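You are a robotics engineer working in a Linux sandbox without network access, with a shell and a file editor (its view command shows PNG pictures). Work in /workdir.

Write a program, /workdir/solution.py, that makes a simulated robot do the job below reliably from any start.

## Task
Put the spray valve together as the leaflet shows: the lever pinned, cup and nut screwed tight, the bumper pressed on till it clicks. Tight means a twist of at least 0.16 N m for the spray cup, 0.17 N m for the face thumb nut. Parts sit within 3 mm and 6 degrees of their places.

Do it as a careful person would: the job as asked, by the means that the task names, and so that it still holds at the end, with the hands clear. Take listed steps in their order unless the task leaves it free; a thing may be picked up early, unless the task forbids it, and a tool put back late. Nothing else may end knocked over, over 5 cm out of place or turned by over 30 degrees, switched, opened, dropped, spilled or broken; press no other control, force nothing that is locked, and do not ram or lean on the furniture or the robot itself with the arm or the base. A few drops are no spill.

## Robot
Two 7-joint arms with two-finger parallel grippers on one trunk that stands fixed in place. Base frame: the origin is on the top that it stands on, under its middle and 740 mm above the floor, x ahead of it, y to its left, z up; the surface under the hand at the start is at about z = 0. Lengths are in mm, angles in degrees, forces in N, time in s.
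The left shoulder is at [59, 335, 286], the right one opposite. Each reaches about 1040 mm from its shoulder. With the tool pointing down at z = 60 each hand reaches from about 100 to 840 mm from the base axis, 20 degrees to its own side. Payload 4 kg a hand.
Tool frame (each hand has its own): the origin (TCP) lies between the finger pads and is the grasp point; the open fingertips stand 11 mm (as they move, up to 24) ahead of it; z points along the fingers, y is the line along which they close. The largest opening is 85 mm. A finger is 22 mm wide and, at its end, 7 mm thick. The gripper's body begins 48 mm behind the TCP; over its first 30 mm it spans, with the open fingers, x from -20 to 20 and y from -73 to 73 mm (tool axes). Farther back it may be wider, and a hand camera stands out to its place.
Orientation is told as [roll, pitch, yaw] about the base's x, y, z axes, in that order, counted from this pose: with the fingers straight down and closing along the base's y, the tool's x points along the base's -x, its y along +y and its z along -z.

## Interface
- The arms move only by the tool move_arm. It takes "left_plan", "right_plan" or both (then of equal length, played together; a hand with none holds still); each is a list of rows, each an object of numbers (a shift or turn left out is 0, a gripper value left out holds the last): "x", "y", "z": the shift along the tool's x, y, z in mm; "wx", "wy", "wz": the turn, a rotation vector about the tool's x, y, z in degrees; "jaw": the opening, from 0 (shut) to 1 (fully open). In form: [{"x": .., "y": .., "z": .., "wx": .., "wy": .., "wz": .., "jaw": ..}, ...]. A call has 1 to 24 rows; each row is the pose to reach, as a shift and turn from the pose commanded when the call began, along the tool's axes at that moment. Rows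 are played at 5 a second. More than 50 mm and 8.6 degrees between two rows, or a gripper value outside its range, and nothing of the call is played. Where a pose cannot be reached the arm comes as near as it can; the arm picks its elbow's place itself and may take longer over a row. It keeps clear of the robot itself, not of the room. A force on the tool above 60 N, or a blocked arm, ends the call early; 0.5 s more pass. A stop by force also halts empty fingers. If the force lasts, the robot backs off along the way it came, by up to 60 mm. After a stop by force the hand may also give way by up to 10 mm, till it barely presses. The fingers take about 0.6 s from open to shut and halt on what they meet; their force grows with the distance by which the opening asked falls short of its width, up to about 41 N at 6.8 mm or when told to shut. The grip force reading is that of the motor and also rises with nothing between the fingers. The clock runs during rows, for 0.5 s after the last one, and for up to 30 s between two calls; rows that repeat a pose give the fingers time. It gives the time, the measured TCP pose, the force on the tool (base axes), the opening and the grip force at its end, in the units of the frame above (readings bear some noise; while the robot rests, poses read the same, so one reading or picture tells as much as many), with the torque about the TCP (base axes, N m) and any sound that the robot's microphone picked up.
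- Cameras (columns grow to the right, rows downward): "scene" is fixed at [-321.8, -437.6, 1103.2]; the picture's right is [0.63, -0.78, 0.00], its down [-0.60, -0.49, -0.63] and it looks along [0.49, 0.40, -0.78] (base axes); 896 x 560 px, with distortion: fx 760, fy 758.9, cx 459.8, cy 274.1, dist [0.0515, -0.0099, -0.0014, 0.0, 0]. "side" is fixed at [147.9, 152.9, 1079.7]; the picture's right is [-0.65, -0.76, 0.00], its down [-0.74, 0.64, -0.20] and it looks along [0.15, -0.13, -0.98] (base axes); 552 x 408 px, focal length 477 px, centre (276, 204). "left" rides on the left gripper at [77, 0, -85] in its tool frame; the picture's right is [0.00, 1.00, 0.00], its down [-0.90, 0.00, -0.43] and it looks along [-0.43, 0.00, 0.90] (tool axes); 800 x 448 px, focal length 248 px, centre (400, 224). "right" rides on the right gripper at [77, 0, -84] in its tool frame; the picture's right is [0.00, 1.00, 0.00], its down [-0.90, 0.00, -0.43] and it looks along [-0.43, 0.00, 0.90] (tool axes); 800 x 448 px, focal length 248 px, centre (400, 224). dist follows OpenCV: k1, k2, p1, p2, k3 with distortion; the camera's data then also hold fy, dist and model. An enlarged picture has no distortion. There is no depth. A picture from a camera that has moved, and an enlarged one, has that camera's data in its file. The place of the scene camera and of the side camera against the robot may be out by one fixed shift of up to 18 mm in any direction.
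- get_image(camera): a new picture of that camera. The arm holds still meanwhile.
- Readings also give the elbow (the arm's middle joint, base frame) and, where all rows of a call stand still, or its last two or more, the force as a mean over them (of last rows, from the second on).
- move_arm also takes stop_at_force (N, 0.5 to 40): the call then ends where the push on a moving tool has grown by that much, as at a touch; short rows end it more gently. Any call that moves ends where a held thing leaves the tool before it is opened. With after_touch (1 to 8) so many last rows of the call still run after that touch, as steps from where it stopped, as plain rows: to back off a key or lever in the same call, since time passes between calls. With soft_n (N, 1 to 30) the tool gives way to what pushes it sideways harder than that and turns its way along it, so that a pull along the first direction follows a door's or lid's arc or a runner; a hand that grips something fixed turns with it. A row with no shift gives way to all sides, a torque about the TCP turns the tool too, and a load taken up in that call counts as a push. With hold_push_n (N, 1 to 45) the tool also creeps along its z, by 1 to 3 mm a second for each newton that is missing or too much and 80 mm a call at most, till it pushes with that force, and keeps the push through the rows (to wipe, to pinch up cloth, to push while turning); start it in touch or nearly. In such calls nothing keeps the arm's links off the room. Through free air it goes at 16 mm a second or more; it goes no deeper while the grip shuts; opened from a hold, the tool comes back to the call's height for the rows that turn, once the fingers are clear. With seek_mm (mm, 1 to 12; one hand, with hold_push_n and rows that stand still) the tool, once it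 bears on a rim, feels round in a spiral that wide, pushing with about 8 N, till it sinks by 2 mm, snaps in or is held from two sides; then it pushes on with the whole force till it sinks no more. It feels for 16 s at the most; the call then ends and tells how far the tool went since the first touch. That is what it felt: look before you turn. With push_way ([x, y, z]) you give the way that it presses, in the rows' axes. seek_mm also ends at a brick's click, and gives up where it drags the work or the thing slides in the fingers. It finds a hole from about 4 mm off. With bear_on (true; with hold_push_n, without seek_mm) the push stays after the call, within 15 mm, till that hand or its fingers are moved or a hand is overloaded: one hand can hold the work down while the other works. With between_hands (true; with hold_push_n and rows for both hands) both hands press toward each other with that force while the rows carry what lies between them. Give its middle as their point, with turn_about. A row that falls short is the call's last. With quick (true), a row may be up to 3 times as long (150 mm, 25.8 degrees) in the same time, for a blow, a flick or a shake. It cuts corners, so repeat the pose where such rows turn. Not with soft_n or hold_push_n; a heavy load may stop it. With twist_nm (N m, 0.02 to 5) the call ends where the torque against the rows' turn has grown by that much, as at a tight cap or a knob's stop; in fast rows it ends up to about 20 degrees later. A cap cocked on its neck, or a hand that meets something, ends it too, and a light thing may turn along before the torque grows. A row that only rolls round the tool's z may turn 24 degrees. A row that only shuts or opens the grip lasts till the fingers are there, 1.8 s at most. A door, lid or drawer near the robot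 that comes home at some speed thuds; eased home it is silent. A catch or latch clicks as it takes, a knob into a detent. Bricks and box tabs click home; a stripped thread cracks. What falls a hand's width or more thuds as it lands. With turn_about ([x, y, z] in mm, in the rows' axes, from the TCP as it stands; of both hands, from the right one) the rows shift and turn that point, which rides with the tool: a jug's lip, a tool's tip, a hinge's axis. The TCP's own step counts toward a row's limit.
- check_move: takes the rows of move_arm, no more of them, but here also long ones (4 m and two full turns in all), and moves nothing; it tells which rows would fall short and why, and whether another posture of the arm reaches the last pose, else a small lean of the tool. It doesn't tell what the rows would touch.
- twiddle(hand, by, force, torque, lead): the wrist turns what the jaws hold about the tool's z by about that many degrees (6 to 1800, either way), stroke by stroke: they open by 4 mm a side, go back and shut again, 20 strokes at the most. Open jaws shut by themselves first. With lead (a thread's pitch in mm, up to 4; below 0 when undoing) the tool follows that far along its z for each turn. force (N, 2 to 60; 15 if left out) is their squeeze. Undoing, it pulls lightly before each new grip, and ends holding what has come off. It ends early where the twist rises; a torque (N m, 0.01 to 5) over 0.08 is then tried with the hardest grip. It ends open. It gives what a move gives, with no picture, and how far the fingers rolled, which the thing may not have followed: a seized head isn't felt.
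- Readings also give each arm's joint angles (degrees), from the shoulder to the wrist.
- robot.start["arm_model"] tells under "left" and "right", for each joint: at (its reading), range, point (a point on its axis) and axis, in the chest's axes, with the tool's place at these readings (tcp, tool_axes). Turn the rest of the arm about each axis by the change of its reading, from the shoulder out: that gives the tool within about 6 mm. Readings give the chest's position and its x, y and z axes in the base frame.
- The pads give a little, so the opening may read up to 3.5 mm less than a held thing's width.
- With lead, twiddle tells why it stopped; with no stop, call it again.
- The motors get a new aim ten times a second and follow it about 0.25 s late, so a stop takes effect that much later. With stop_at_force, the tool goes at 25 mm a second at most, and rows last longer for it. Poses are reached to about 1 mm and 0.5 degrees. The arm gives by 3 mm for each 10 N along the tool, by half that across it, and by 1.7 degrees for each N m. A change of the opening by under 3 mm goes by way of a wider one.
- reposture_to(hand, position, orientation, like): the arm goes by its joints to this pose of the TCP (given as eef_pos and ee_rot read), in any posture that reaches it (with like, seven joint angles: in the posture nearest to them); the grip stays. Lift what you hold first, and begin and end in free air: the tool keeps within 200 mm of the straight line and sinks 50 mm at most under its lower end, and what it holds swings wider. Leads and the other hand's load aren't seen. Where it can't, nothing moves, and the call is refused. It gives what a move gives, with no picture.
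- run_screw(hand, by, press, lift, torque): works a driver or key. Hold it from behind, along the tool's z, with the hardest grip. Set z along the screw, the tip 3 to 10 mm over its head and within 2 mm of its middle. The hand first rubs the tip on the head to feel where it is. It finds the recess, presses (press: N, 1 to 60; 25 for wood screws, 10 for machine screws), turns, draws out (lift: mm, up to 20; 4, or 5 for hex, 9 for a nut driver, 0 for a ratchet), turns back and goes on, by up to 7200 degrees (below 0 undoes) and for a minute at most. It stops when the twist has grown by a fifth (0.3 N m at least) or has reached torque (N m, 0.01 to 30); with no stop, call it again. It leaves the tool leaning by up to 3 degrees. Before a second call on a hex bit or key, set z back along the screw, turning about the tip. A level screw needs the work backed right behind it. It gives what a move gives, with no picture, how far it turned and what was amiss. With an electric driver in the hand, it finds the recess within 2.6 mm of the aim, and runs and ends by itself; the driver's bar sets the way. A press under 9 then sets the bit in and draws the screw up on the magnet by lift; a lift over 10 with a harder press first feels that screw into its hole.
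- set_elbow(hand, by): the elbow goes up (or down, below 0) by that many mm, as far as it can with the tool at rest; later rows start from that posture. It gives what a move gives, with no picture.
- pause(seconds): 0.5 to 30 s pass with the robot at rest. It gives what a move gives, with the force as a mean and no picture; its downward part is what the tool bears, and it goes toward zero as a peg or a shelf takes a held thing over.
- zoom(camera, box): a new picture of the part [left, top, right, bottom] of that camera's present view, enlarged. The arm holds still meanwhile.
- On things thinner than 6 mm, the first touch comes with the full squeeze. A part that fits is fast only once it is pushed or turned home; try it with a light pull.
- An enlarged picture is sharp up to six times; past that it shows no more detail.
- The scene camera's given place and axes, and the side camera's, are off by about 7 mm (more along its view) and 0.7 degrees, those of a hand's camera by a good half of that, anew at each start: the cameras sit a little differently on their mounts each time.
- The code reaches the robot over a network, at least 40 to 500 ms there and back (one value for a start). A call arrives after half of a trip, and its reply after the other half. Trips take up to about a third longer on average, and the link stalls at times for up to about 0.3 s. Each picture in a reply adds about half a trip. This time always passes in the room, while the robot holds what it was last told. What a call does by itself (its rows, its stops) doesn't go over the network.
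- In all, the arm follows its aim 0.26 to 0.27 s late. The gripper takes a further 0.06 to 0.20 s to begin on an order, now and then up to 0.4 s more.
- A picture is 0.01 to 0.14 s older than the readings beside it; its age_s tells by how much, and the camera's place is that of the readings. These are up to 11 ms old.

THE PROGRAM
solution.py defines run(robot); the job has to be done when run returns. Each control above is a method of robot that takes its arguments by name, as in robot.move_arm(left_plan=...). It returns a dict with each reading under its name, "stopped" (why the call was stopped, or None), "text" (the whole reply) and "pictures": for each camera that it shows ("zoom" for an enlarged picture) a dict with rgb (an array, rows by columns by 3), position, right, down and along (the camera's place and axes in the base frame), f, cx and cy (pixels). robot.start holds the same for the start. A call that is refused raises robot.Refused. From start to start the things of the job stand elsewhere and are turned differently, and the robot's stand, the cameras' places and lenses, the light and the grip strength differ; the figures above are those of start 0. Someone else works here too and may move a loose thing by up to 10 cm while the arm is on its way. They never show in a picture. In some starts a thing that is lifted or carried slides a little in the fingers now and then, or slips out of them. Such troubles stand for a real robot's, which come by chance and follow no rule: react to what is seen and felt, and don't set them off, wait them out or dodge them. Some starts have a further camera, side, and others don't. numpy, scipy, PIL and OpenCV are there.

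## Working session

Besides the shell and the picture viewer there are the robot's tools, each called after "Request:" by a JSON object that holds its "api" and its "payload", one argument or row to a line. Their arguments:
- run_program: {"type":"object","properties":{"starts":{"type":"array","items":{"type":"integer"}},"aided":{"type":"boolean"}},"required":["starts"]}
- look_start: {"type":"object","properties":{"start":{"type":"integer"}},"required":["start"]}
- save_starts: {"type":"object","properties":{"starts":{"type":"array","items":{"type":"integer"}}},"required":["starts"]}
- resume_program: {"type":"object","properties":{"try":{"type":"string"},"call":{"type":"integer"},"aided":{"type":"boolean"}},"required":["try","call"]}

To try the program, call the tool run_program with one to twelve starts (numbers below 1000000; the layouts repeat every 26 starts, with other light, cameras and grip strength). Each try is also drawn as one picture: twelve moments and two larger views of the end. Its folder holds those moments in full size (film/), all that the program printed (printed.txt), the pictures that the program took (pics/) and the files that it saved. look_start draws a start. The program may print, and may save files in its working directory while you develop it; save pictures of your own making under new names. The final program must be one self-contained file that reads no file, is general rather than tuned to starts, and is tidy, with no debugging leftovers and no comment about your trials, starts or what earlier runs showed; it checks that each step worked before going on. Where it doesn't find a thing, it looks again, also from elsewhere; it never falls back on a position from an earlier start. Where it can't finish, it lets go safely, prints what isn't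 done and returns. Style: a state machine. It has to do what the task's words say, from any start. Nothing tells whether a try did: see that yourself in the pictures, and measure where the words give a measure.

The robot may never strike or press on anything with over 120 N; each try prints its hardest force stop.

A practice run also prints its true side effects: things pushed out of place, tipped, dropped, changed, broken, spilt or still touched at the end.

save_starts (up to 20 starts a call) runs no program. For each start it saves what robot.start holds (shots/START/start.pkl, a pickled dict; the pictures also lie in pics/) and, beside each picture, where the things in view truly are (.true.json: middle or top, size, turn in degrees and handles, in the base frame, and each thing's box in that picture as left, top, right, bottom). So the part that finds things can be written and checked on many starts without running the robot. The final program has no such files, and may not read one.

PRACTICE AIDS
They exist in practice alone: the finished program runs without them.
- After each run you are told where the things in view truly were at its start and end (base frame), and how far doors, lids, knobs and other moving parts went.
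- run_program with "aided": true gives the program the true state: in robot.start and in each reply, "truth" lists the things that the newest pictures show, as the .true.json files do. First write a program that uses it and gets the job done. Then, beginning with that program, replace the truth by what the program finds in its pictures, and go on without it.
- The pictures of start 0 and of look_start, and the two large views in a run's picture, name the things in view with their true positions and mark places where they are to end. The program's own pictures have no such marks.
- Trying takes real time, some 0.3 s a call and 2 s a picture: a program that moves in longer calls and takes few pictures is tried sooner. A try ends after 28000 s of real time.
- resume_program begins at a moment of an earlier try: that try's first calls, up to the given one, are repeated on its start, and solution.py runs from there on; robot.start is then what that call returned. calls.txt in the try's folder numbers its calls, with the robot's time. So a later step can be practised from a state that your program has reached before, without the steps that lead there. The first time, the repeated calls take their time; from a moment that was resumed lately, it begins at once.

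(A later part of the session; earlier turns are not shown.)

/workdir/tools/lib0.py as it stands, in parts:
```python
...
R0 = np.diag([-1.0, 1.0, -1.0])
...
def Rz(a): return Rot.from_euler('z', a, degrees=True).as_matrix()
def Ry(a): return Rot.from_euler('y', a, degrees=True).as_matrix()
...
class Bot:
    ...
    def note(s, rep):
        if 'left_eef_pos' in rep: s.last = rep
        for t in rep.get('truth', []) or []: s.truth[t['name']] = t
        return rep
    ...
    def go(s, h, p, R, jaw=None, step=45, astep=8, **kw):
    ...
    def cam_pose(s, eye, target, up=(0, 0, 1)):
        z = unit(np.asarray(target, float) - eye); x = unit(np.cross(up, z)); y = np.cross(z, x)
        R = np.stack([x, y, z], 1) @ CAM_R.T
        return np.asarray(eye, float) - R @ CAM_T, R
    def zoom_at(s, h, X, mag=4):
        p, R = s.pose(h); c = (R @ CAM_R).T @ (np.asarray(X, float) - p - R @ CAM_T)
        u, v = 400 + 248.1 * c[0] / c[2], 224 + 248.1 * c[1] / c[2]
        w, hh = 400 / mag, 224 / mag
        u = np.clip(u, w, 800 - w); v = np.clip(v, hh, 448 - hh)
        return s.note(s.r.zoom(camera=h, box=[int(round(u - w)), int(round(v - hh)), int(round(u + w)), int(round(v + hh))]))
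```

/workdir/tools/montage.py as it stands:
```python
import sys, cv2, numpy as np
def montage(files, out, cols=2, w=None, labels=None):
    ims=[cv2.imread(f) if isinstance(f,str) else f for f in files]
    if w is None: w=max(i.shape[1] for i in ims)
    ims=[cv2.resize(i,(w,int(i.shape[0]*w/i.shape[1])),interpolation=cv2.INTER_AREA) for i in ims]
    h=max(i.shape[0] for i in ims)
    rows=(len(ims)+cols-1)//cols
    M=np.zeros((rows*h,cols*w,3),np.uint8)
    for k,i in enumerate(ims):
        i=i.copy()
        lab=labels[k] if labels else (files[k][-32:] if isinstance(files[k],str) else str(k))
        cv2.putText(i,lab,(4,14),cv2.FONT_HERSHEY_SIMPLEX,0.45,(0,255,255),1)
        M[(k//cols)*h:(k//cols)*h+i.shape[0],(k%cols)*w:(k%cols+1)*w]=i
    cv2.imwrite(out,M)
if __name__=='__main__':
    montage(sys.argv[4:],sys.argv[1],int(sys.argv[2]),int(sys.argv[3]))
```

View /workdir/tmp/m.png

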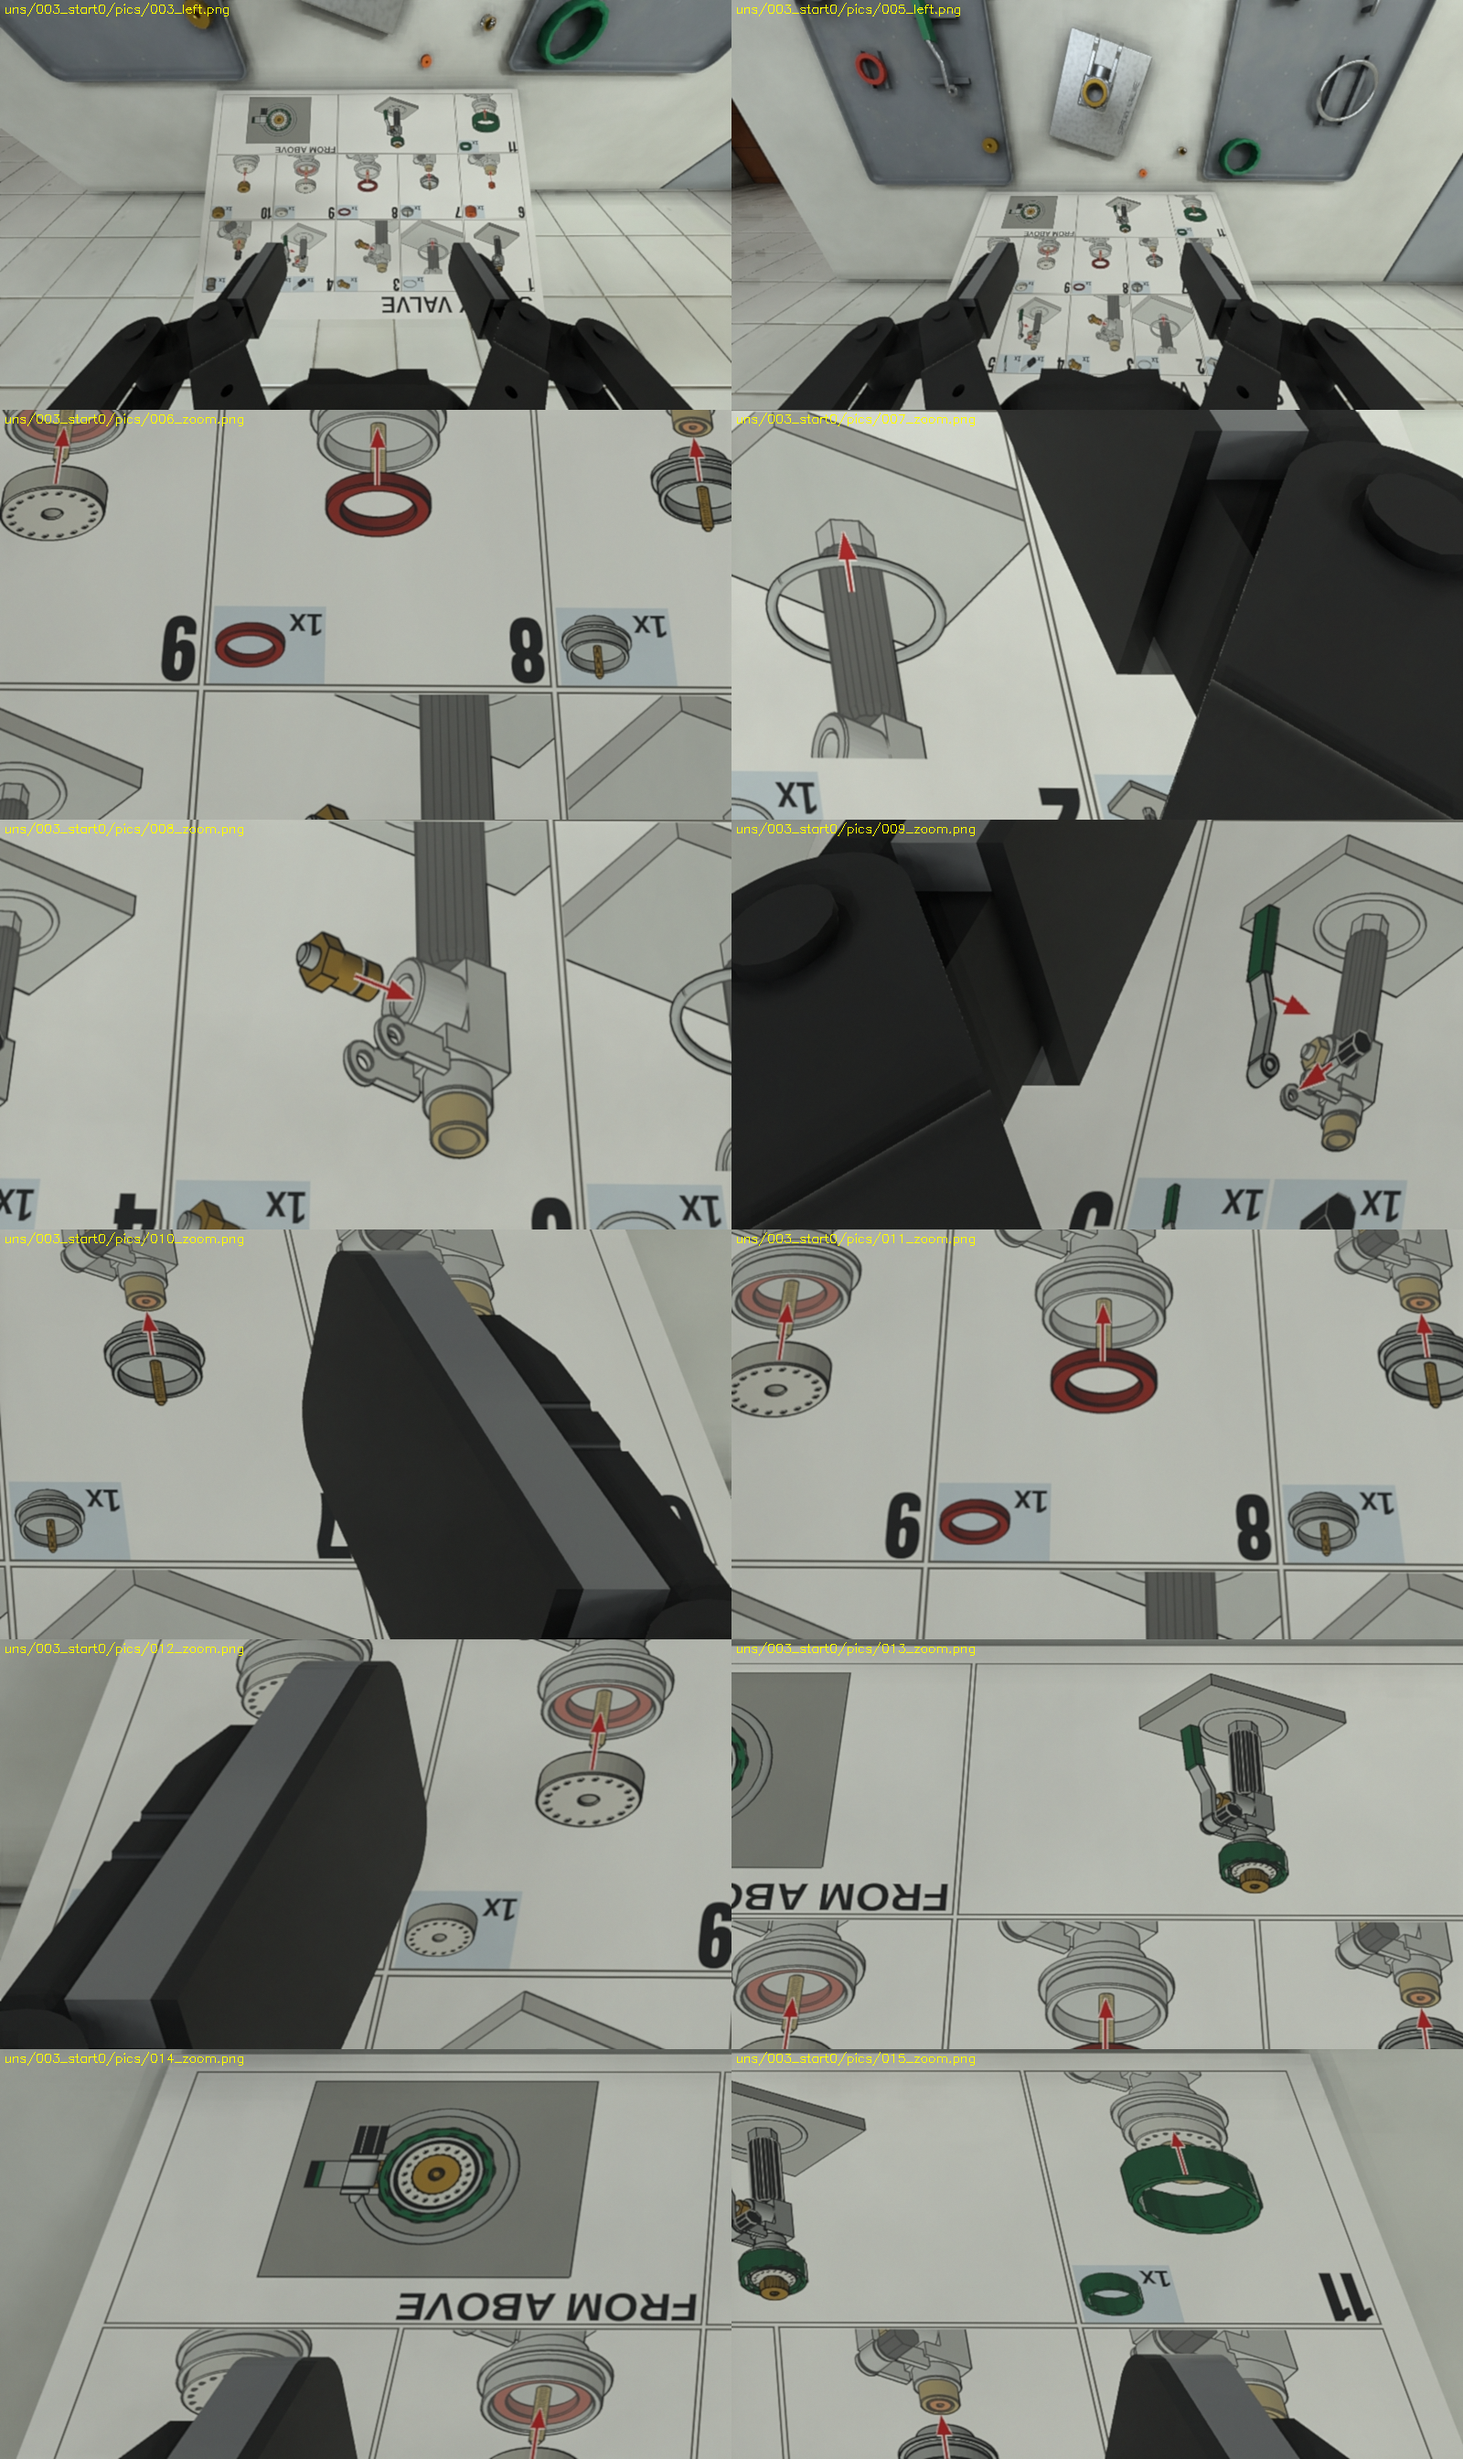

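```bash
cd /workdir; cat > tmp/e.py <<'EOF'
def run(robot):
    b = Bot(robot)
    b.go('right', np.array([425.,-330,350]), R0)
    C = np.array([421.,144,0]); yaw=163
    H = C + Rz(yaw)@[5,0,150]
    def view(h, eye, tgt, mags, up=(0,0,1), pts=None):
        p,R = b.cam_pose(np.array(eye,float), tgt, up)
        b.go(h,p,R)
        robot.get_image(camera=h)
        for m in mags:
            b.zoom_at(h, tgt if pts is None else pts, m)
    # from above
    b.go('left', np.array([421+65.,144,230]), R0); robot.get_image(camera='left'); b.zoom_at('left',H,3); b.zoom_at('left',H,6)
    for az in (180,163,120,73,40):
        for el in (45,15):
            d = Rz(az)@Ry(-el)@[200,0,0]
            view('left', H+d, H, [4], )
            b.zoom_at('left', C+[0,0,40], 3)
        d = Rz(az)@Ry(-45)@[200,0,0]
        p,R = b.cam_pose(H+d, H); b.go('left',p,R)
EOF
cat tools/lib0.py tmp/e.py > solution.py
```

```text
(no output)
```

Request:
{"api": "run_program", "payload": {
  "starts": [0],
  "aided": true
}}

```text
start 0: the program ran to its end; ended at 29 s after 50 calls; force stops 0; side effects: none; picture: runs/004_start0/film.png
truly, at the start (base frame, mm): spray valve body middle [421.0, 144.0, 90.0], turned 163.0 degrees; hold-open ring middle [414.0, 519.0, 15.0], turned -91.0 degrees; valve cartridge middle [291.0, 403.0, 19.0], turned -1.0 degrees; squeeze lever middle [358.0, -79.0, 20.0], turned -90.0 degrees; pivot pin middle [299.0, 510.0, 18.0], turned -91.0 degrees; mesh strainer middle [502.0, 287.0, 7.0], turned 71.0 degrees; flow restrictor middle [541.0, 225.0, 5.0], turned 80.0 degrees; face gasket middle [380.0, -190.0, 15.0], turned -90.0 degrees; spray face middle [261.0, 35.0, 6.0], turned -53.0 degrees; spray cup middle [274.0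, -230.0, 27.0], turned -7.0 degrees; face thumb nut middle [490.0, -33.0, 12.0], turned -107.0 degrees; rubber bumper middle [510.0, 381.0, 15.0], turned -46.0 degrees; spray valve leaflet middle [672.0, 149.0, 133.0], turned -90.0 degrees; grey parts tray middle [390.0, -135.0, 7.0], turned -90.0 degrees; grey parts tray middle [383.0, 459.0, 9.0], turned -91.0 degrees
truly, at the end (base frame, mm): spray valve body middle [421.0, 144.0, 90.0], turned 163.0 degrees; hold-open ring middle [414.0, 519.0, 15.0], turned -91.0 degrees; valve cartridge middle [291.0, 403.0, 19.0], turned -1.0 degrees; squeeze lever middle [358.0, -79.0, 20.0], turned -90.0 degrees; pivot pin middle [299.0, 510.0, 18.0], turned -91.0 degrees; mesh strainer middle [502.0, 287.0, 7.0], turned 71.0 degrees; flow restrictor middle [541.0, 225.0, 5.0], turned 80.0 degrees; face gasket middle [380.0, -190.0, 15.0], turned -90.0 degrees; spray face middle [261.0, 35.0, 6.0], turned -53.0 degrees; spray cup middle [274.0, -230.0, 27.0], turned -7.0 degrees; face thumb nut middle [490.0, -33.0, 12.0], turned -107.0 degrees; rubber bumper middle [510.0, 381.0, 15.0], turned -46.0 degrees; spray valve leaflet middle [672.0, 149.0, 133.0], turned -90.0 degrees; grey parts tray middle [383.0, 459.0, 9.0], turned -91.0 degrees; grey parts tray middle [390.0, -135.0, 7.0], turned -90.0 degrees
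0.1] F [0.0, 0.3, 0.2] w 85.3 0.1 t 3.4 q [-1.7, 29.9, -38.8, 88.3, 19.6, 68.8, 139.4]
go left [375.8 145.5 237. ] err [ 0.25 -3.26  0.1 ] [-0.09  0.1  -0.13] F [-0.7, -0.2, -0.9] w 85.3 0.0 t 5.6 q [2.1, 5.7, -41.7, 119.9, 24.7, 44.0, 120.7]
go left [337.7 145.5 205.1] err [4.92 0.84 2.69] [ 0.07  3.4  -0.03] F [0.8, 0.3, -0.4] w 85.3 0.0 t 8.2 q [25.9, 13.1, -52.6, 144.9, 81.9, 55.7, 35.5]
go left [375.8 145.5 237. ] err [-0.65  0.74 -0.8 ] [ 0.19 -0.1  -0.23] F [0.2, 0.0, 0.2] w 85.3 0.0 t 11.2 q [-22.8, 12.3, -72.6, 120.2, 36.4, 48.2, 109.3]
go left [377.5 157.3 237. ] err [ 0.98 -0.49  1.  ] [-0.39 -0.3   0.1 ] F [-0.1, 0.1, -0.2] w 85.3 0.1 t 12.4 q [-43.8, 14.7, -88.0, 122.8, 34.6, 42.9, 132.1]
go left [341.1 168.4 205.1] err [11.89 -4.73 12.19] [ 3.29 11.12  0.23] F [0.0, -0.2, -0.4] w 85.3 0.1 t 15.1 q [-46.4, 20.2, -106.9, 144.9, 84.1, 42.3, 72.2]
go left [377.5 157.3 237. ] err [ 1.78 -0.09  0.3 ] [ 0.09 -0.03 -0.17] F [0.0, -0.4, -0.6] w 85.3 0.0 t 16.7 q [-36.2, 35.6, -101.5, 122.4, 57.2, 63.4, 106.9]
go left [396.  180.5 237. ] err [-0.19  0.39  0.1 ] [-0.17 -0.1   0.1 ] F [0.0, -0.2, 0.1] w 85.3 0.0 t 18.7 q [-43.1, 58.5, -113.0, 118.8, 59.7, 74.2, 155.9]
go left [376.9 213.5 205.1] err [ 1.05 -0.38 -1.11] [ 0.19 -0.34  0.16] F [0.3, 0.3, 0.2] w 85.3 0.0 t 20.3 q [-66.8, 83.6, -118.4, 142.9, 82.3, 55.3, 155.3]
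go left [396.  180.5 237. ] err [ 0.71 -0.41  0.7 ] [-0.01  0.21 -0.07] F [-0.2, -0.2, 0.5] w 85.3 0.2 t 21.9 q [-43.1, 57.6, -112.1, 118.2, 58.8, 73.6, 157.0]
go left [428.  184.2 237. ] err [-12.25  -1.06  -0.1 ] [1.000e-02 9.000e-02 1.587e+01] F [0.4, 1.1, -0.1] w 85.3 0.0 t 23.8 q [-20.8, 89.3, -140.6, 108.1, 70.5, 117.5, 175.3]
go left [439.2 220.6 205.1] err [-23.68 -37.87  32.49] [29.42 -4.71 15.44] F [0.1, 0.8, 0.1] w 85.3 0.1 t 24.8 q [-20.9, 89.3, -140.7, 108.3, 70.5, 117.2, 175.3]
go left [428.  184.2 237. ] err [-13.95  -1.16  -0.7 ] [-0.3   0.05 15.4 ] F [-0.2, -0.1, -0.7] w 85.3 0.1 t 25.9 q [-20.9, 89.5, -140.7, 108.4, 70.3, 117.2, 175.6]
go left [447.2 171.5 237. ] err [-33.62  10.93   0.3 ] [-0.28  0.13 48.3 ] F [0.5, 0.7, 0.0] w 85.3 0.1 t 26.6 q [-20.9, 89.3, -140.7, 108.5, 70.2, 117.2, 175.4]
go left [476.4 195.9 205.1] err [-63.69 -14.25  31.29] [ 27.52 -13.33  47.19] F [0.2, -0.1, 0.1] w 85.3 0.1 t 27.7 q [-20.8, 89.4, -140.6, 108.7, 70.2, 117.0, 175.2]
go left [447.2 171.5 237. ] err [-35.22   9.53  -0.6 ] [-0.28  0.14 47.9 ] F [0.2, 0.2, -0.4] w 85.3 0.1 t 28.7 q [-20.7, 89.4, -140.6, 108.6, 70.1, 117.1, 175.6]
```

```bash
cd /workdir; cat runs/004_start0/printed.txt | head -5; ls runs/004_start0/pics/*.png | xargs -n1 basename | tr '\n' ' '; P=runs/004_start0/pics; python3 tools/montage.py tmp/m.png 2 800 $P/003*.png $P/005*.png $P/008*.png $P/012*.png $P/021*.png $P/026*.png $P/030*.png $P/031*.png
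```

```text
go right [ 425. -330.  350.] err [-0.4 -2.4  0.6] [ 0.2 -0.1  0.1] F [-0.4, -0.5, -0.4] w 85.4 0.0 t 1.4 q [-40.7, 11.9, -49.2, 89.5, 8.8, 82.7, 171.1]
go left [486. 144. 230.] err [-1.   2.6  1.4] [0.  0.  0.1] F [0.0, 0.3, 0.2] w 85.3 0.1 t 3.4 q [-1.7, 29.9, -38.8, 88.3, 19.6, 68.8, 139.4]
go left [375.8 145.5 237. ] err [ 0.25 -3.26  0.1 ] [-0.09  0.1  -0.13] F [-0.7, -0.2, -0.9] w 85.3 0.0 t 5.6 q [2.1, 5.7, -41.7, 119.9, 24.7, 44.0, 120.7]
go left [337.7 145.5 205.1] err [4.92 0.84 2.69] [ 0.07  3.4  -0.03] F [0.8, 0.3, -0.4] w 85.3 0.0 t 8.2 q [25.9, 13.1, -52.6, 144.9, 81.9, 55.7, 35.5]
go left [375.8 145.5 237. ] err [-0.65  0.74 -0.8 ] [ 0.19 -0.1  -0.23] F [0.2, 0.0, 0.2] w 85.3 0.0 t 11.2 q [-22.8, 12.3, -72.6, 120.2, 36.4, 48.2, 109.3]
000_left.png 000_right.png 000_scene.png 000_side.png 003_left.png 004_zoom.png 005_zoom.png 008_left.png 009_zoom.png 010_zoom.png 012_left.png 013_zoom.png 014_zoom.png 018_left.png 019_zoom.png 020_zoom.png 022_left.png 023_zoom.png 024_zoom.png 028_left.png 029_zoom.png 030_zoom.png 032_left.png 033_zoom.png 034_zoom.png 038_left.png 039_zoom.png 040_zoom.png 042_left.png 043_zoom.png 044_zoom.png 047_left.png 048_zoom.png 049_zoom.png 052_left.png 053_zoom.png 054_zoom.png [ WARN:0@0.076] global loadsave.cpp:275 findDecoder imread_('runs/004_start0/pics/021*.png'): can't open/read file: check file path/integrity
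[ WARN:0@0.076] global loadsave.cpp:275 findDecoder imread_('runs/004_start0/pics/026*.png'): can't open/read file: check file path/integrity
[ WARN:0@0.094] global loadsave.cpp:275 findDecoder imread_('runs/004_start0/pics/031*.png'): can't open/read file: check file path/integrity
Traceback (most recent call last):
  File "/workdir/tools/montage.py", line 16, in <module>
    montage(sys.argv[4:],sys.argv[1],int(sys.argv[2]),int(sys.argv[3]))
    ~~~~~~~^^^^^^^^^^^^^^^^^^^^^^^^^^^^^^^^^^^^^^^^^^^^^^^^^^^^^^^^^^^^
  File "/workdir/tools/montage.py", line 5, in montage
    ims=[cv2.resize(i,(w,int(i.shape[0]*w/i.shape[1])),interpolation=cv2.INTER_AREA) for i in ims]
                             ^^^^^^^
AttributeError: 'NoneType' object has no attribute 'shape'
```

View /workdir/tmp/m.png

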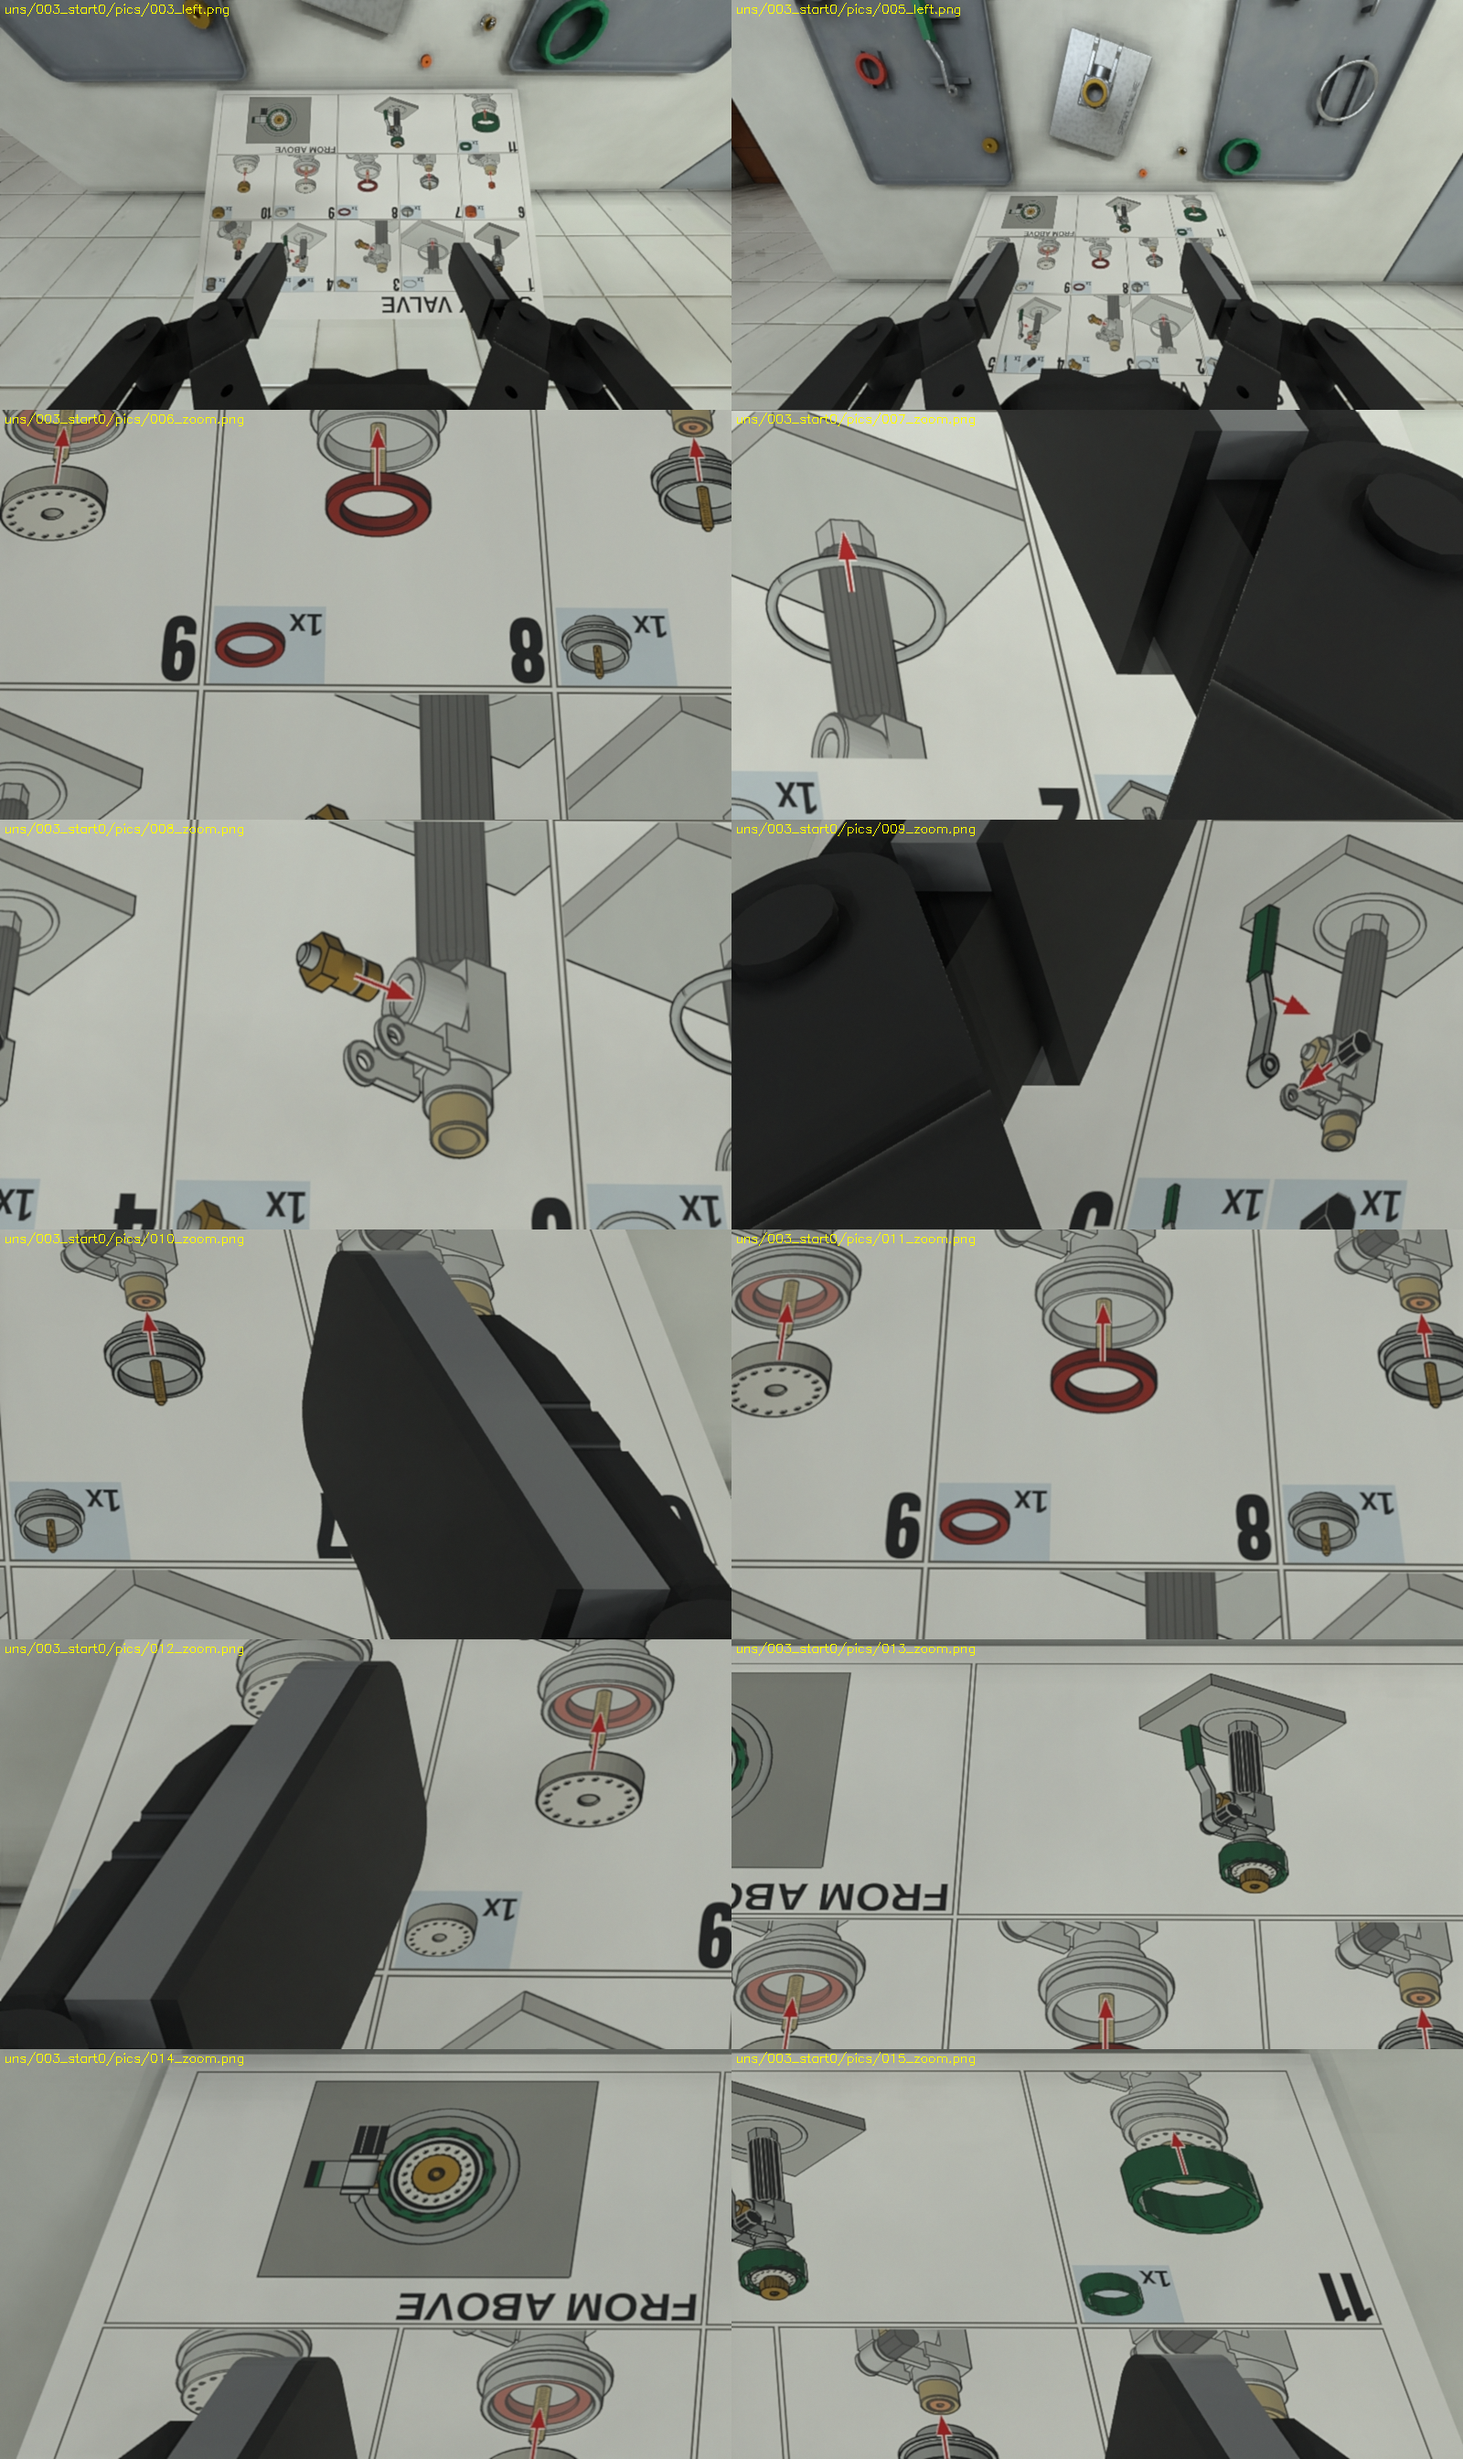

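```bash
cd /workdir; rm tmp/m.png; P=runs/004_start0/pics; python3 tools/montage.py tmp/m.png 2 800 $P/003*.png $P/005*.png $P/013*.png $P/023*.png $P/033*.png $P/034*.png $P/043*.png $P/039*.png
```

```text
(no output)
```

View /workdir/tmp/m.png

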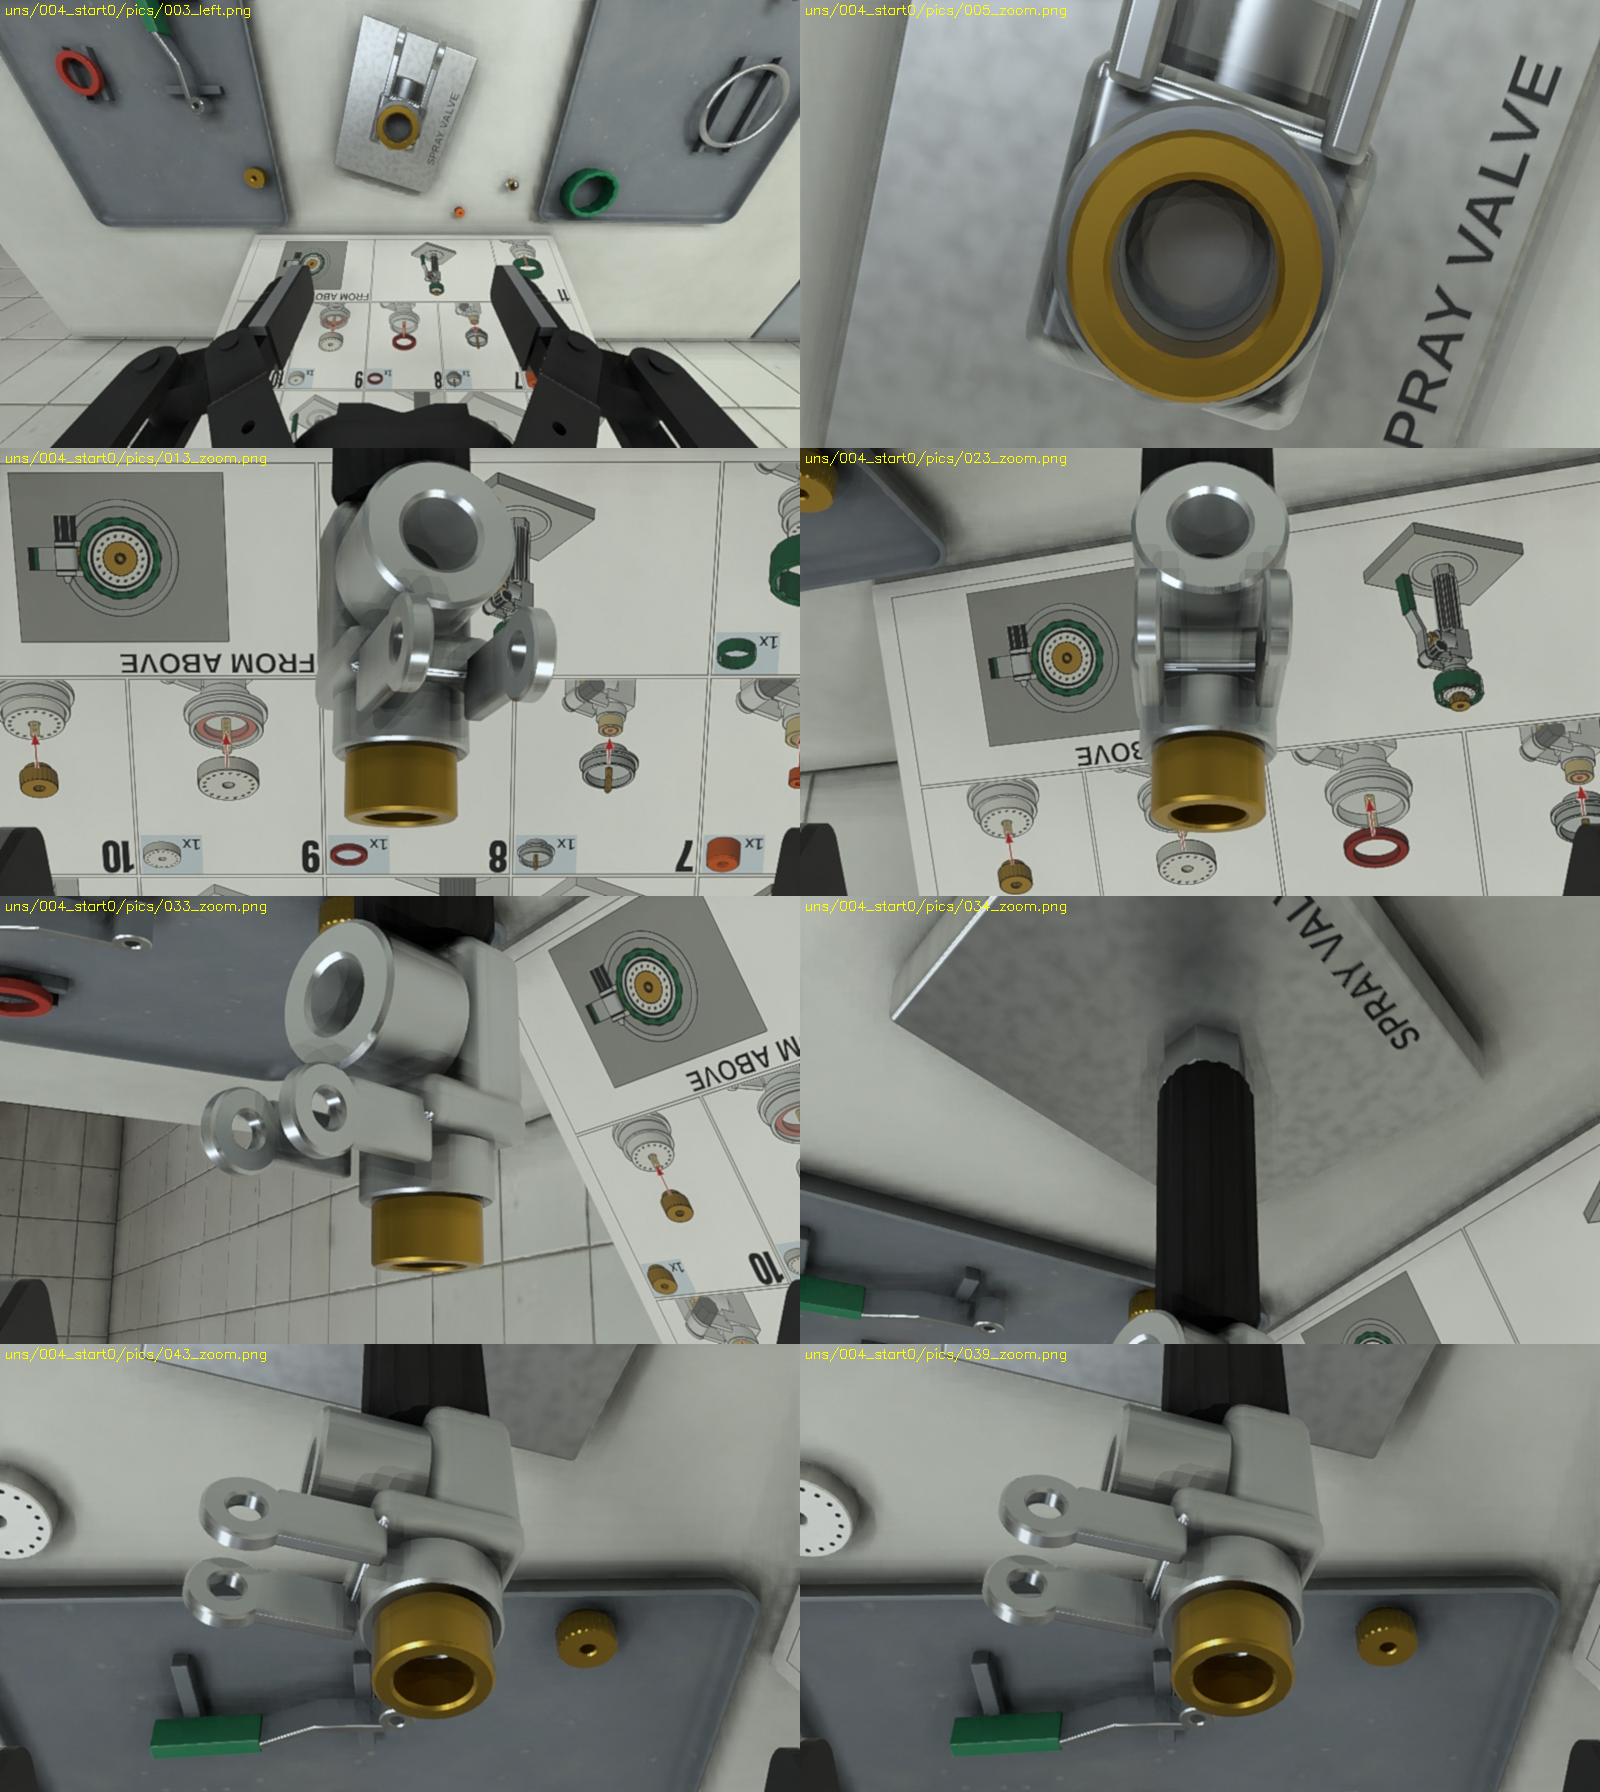

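```bash
cd /workdir; cat > tmp/e.py <<'EOF'
def run(robot):
    b = Bot(robot)
    T = {k:np.array(v['centre']) for k,v in b.truth.items()}
    def view(h, tgt, az, el, dist, mags):
        up = (0,0,1) if el<80 else (-1,0,0)
        p,R = b.cam_pose(tgt+Rz(az)@Ry(-el)@[dist,0,0], tgt, up)
        b.go(h,p,R)
        for m in mags: b.zoom_at(h, tgt, m)
    for h,n,m in (('right','squeeze lever',3),('right','face gasket',6),('right','spray cup',5),('right','face thumb nut',6),('right','spray face',6),
                  ('left','valve cartridge',6),('left','pivot pin',6),('left','hold-open ring',3),('left','rubber bumper',5),('left','mesh strainer',6),('left','flow restrictor',6)):
        tgt=T[n]
        b.go(h, np.array([tgt[0],tgt[1],260]), R0)
        b.go(h, tgt+[77,0,110] if tgt[0]<480 else tgt+[20,0,110], R0); b.zoom_at(h,tgt,m)
        if n in ('spray face',): 
            b.go(h, np.array([tgt[0],tgt[1],260]), R0); b.go(h, np.array([400,-300,300]), R0); continue
        view(h,tgt,200 if h=='right' else 160,45,190,[m])
        b.go(h, np.array([tgt[0],tgt[1],260]), R0)
    C = np.array([421.,144,0]); yaw=163
    R = Rz(yaw-180)@R0
    b.go('left', C+[0,0,260], R)
    b.go('left', C+[0,0,150], R, jaw=0.7, step=20)
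    b.go('left', C+[0,0,150], R)
    r = b.note(robot.move_arm(left_plan=[{'jaw':0}])); print(r['text'])
    r = b.note(robot.move_arm(left_plan=[{'z':-2.0*i} for i in range(1,9)], stop_at_force=30)); print(r['text']); print(r['truth'][0])
    r = b.note(robot.pause(seconds=1)); print(r['text']); print(b.truth['spray valve body'])
    robot.get_image(camera='scene')
EOF
cat tools/lib0.py tmp/e.py > solution.py
```

```text
(no output)
```

Request:
{"api": "run_program", "payload": {
  "starts": [0],
  "aided": true
}}

```text
start 0: the program ran to its end; ended at 83 s after 72 calls; force stops 0; side effects: sprayer base is still touched; picture: runs/005_start0/film.png
truly, at the start (base frame, mm): spray valve body middle [421.0, 144.0, 90.0], turned 163.0 degrees; hold-open ring middle [414.0, 519.0, 15.0], turned -91.0 degrees; valve cartridge middle [291.0, 403.0, 19.0], turned -1.0 degrees; squeeze lever middle [358.0, -79.0, 20.0], turned -90.0 degrees; pivot pin middle [299.0, 510.0, 18.0], turned -91.0 degrees; mesh strainer middle [502.0, 287.0, 7.0], turned 71.0 degrees; flow restrictor middle [541.0, 225.0, 5.0], turned 80.0 degrees; face gasket middle [380.0, -190.0, 15.0], turned -90.0 degrees; spray face middle [261.0, 35.0, 6.0], turned -53.0 degrees; spray cup middle [274.0, -230.0, 27.0], turned -7.0 degrees; face thumb nut middle [490.0, -33.0, 12.0], turned -107.0 degrees; rubber bumper middle [510.0, 381.0, 15.0], turned -46.0 degrees; spray valve leaflet middle [672.0, 149.0, 133.0], turned -90.0 degrees; grey parts tray middle [390.0, -135.0, 7.0], turned -90.0 degrees; grey parts tray middle [383.0, 459.0, 9.0], turned -91.0 degrees
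truly, at the end (base frame, mm): spray valve body middle [421.0, 145.0, 106.0], turned 163.0 degrees; hold-open ring middle [414.0, 519.0, 15.0], turned -91.0 degrees; valve cartridge middle [291.0, 403.0, 19.0], turned -1.0 degrees; squeeze lever middle [358.0, -79.0, 20.0], turned -90.0 degrees; pivot pin middle [299.0, 510.0, 18.0], turned -91.0 degrees; mesh strainer middle [502.0, 287.0, 7.0], turned 71.0 degrees; flow restrictor middle [541.0, 225.0, 5.0], turned 80.0 degrees; face gasket middle [380.0, -190.0, 15.0], turned -90.0 degrees; spray face middle [261.0, 35.0, 6.0], turned -53.0 degrees; spray cup middle [274.0, -230.0, 27.0], turned -7.0 degrees; face thumb nut middle [490.0, -33.0, 12.0], turned -107.0 degrees; rubber bumper middle [510.0, 381.0, 15.0], turned -46.0 degrees; spray valve leaflet middle [672.0, 149.0, 133.0], turned -90.0 degrees; grey parts tray middle [390.0, -135.0, 7.0], turned -90.0 degrees; grey parts tray middle [383.0, 459.0, 9.0], turned -91.0 degrees
-0.17, -0.13, -0.04]
left_gripper_width: 30.0
left_grasp_force: 40.9
left_joint angles: [-16.4, 46.2, -72.4, 106.1, 48.3, 66.3, 124.0]
left_elbow: [343.8, 423.0, 581.4]
right_eef_pos: [400.2, -300.7, 299.4]
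right_ee_rot: [0.0, 0.0, 0.2]
right_contact_force: [-0.6, 0.5, 0.7]
right_mean force: [0.03, -0.24, 0.08]
right_torque: [0.0, 0.0, 0.0]
right_gripper_width: 85.4
right_grasp_force: 0.1
right_joint angles: [-52.2, 42.5, -102.9, 100.4, 41.2, 90.9, 125.9]
right_elbow: [220.7, -556.8, 603.3]
left joints allow a turn about the tool's z of: [70.0, -360.0]
chest position: [-0.1, -0.1, 285.7]
chest axes: [[1.0, 0.0, 0.0], [0.0, 1.0, 0.0], [0.0, 0.0, 1.0]]
time_s: 81.7
left_eef_pos: [420.7, 145.2, 165.8]
left_ee_rot: [-0.1, 0.3, -17.3]
left_contact_force: [-0.7, 1.1, -25.3]
left_torque: [0.02, 0.0, 0.02]
left_gripper_width: 30.0
left_grasp_force: 41.1
left_joint angles: [-17.6, 45.9, -75.1, 104.9, 47.7, 69.1, 124.3]
left_elbow: [341.7, 429.0, 583.4]
right_eef_pos: [400.3, -300.7, 299.3]
right_ee_rot: [0.0, 0.1, 0.2]
right_contact_force: [0.6, 0.2, 0.6]
right_torque: [0.05, 0.01, -0.02]
right_gripper_width: 85.4
right_grasp_force: 0.0
right_joint angles: [-52.2, 42.5, -102.9, 100.4, 41.2, 90.9, 125.9]
right_elbow: [220.7, -556.8, 603.3]
left joints allow a turn about the tool's z of: [70.0, -360.0]
chest position: [0.0, -0.1, 285.7]
chest axes: [[1.0, 0.0, -0.0004], [0.0, 1.0, -0.0001], [0.0004, 0.0001, 1.0]]
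{'name': 'spray valve body', 'centre': [421.0, 145.0, 106.0], 'size': [150.0, 120.0, 180.0], 'yaw': 163.0, 'tilt': 0, 'foot_top_z': [15.0, 196.0]}
time_s: 83.2
left_eef_pos: [420.7, 144.8, 165.7]
left_ee_rot: [-0.2, 0.4, -17.3]
left_contact_force: [-0.5, 0.8, -24.2]
left_mean force: [0.16, 0.02, -24.31]
left_torque: [-0.01, -0.03, 0.01]
left_gripper_width: 30.0
left_grasp_force: 40.5
left_joint angles: [-17.5, 46.0, -75.1, 104.7, 47.6, 69.2, 124.4]
left_elbow: [341.7, 429.0, 583.4]
right_eef_pos: [400.3, -300.7, 299.3]
right_ee_rot: [0.0, 0.1, 0.2]
right_contact_force: [0.6, 0.4, -0.2]
right_mean force: [0.0, -0.04, 0.16]
right_torque: [0.0, 0.02, 0.0]
right_gripper_width: 85.4
right_grasp_force: 0.1
right_joint angles: [-52.2, 42.5, -102.9, 100.4, 41.2, 90.9, 125.9]
right_elbow: [220.7, -556.8, 603.3]
chest position: [0.0, -0.1, 285.7]
chest axes: [[1.0, 0.0, -0.0003], [0.0, 1.0, -0.0001], [0.0003, 0.0001, 1.0]]
{'name': 'spray valve body', 'centre': [421.0, 145.0, 106.0], 'size': [150.0, 120.0, 180.0], 'yaw': 163.0, 'tilt': 0, 'foot_top_z': [16.0, 196.0]}
```

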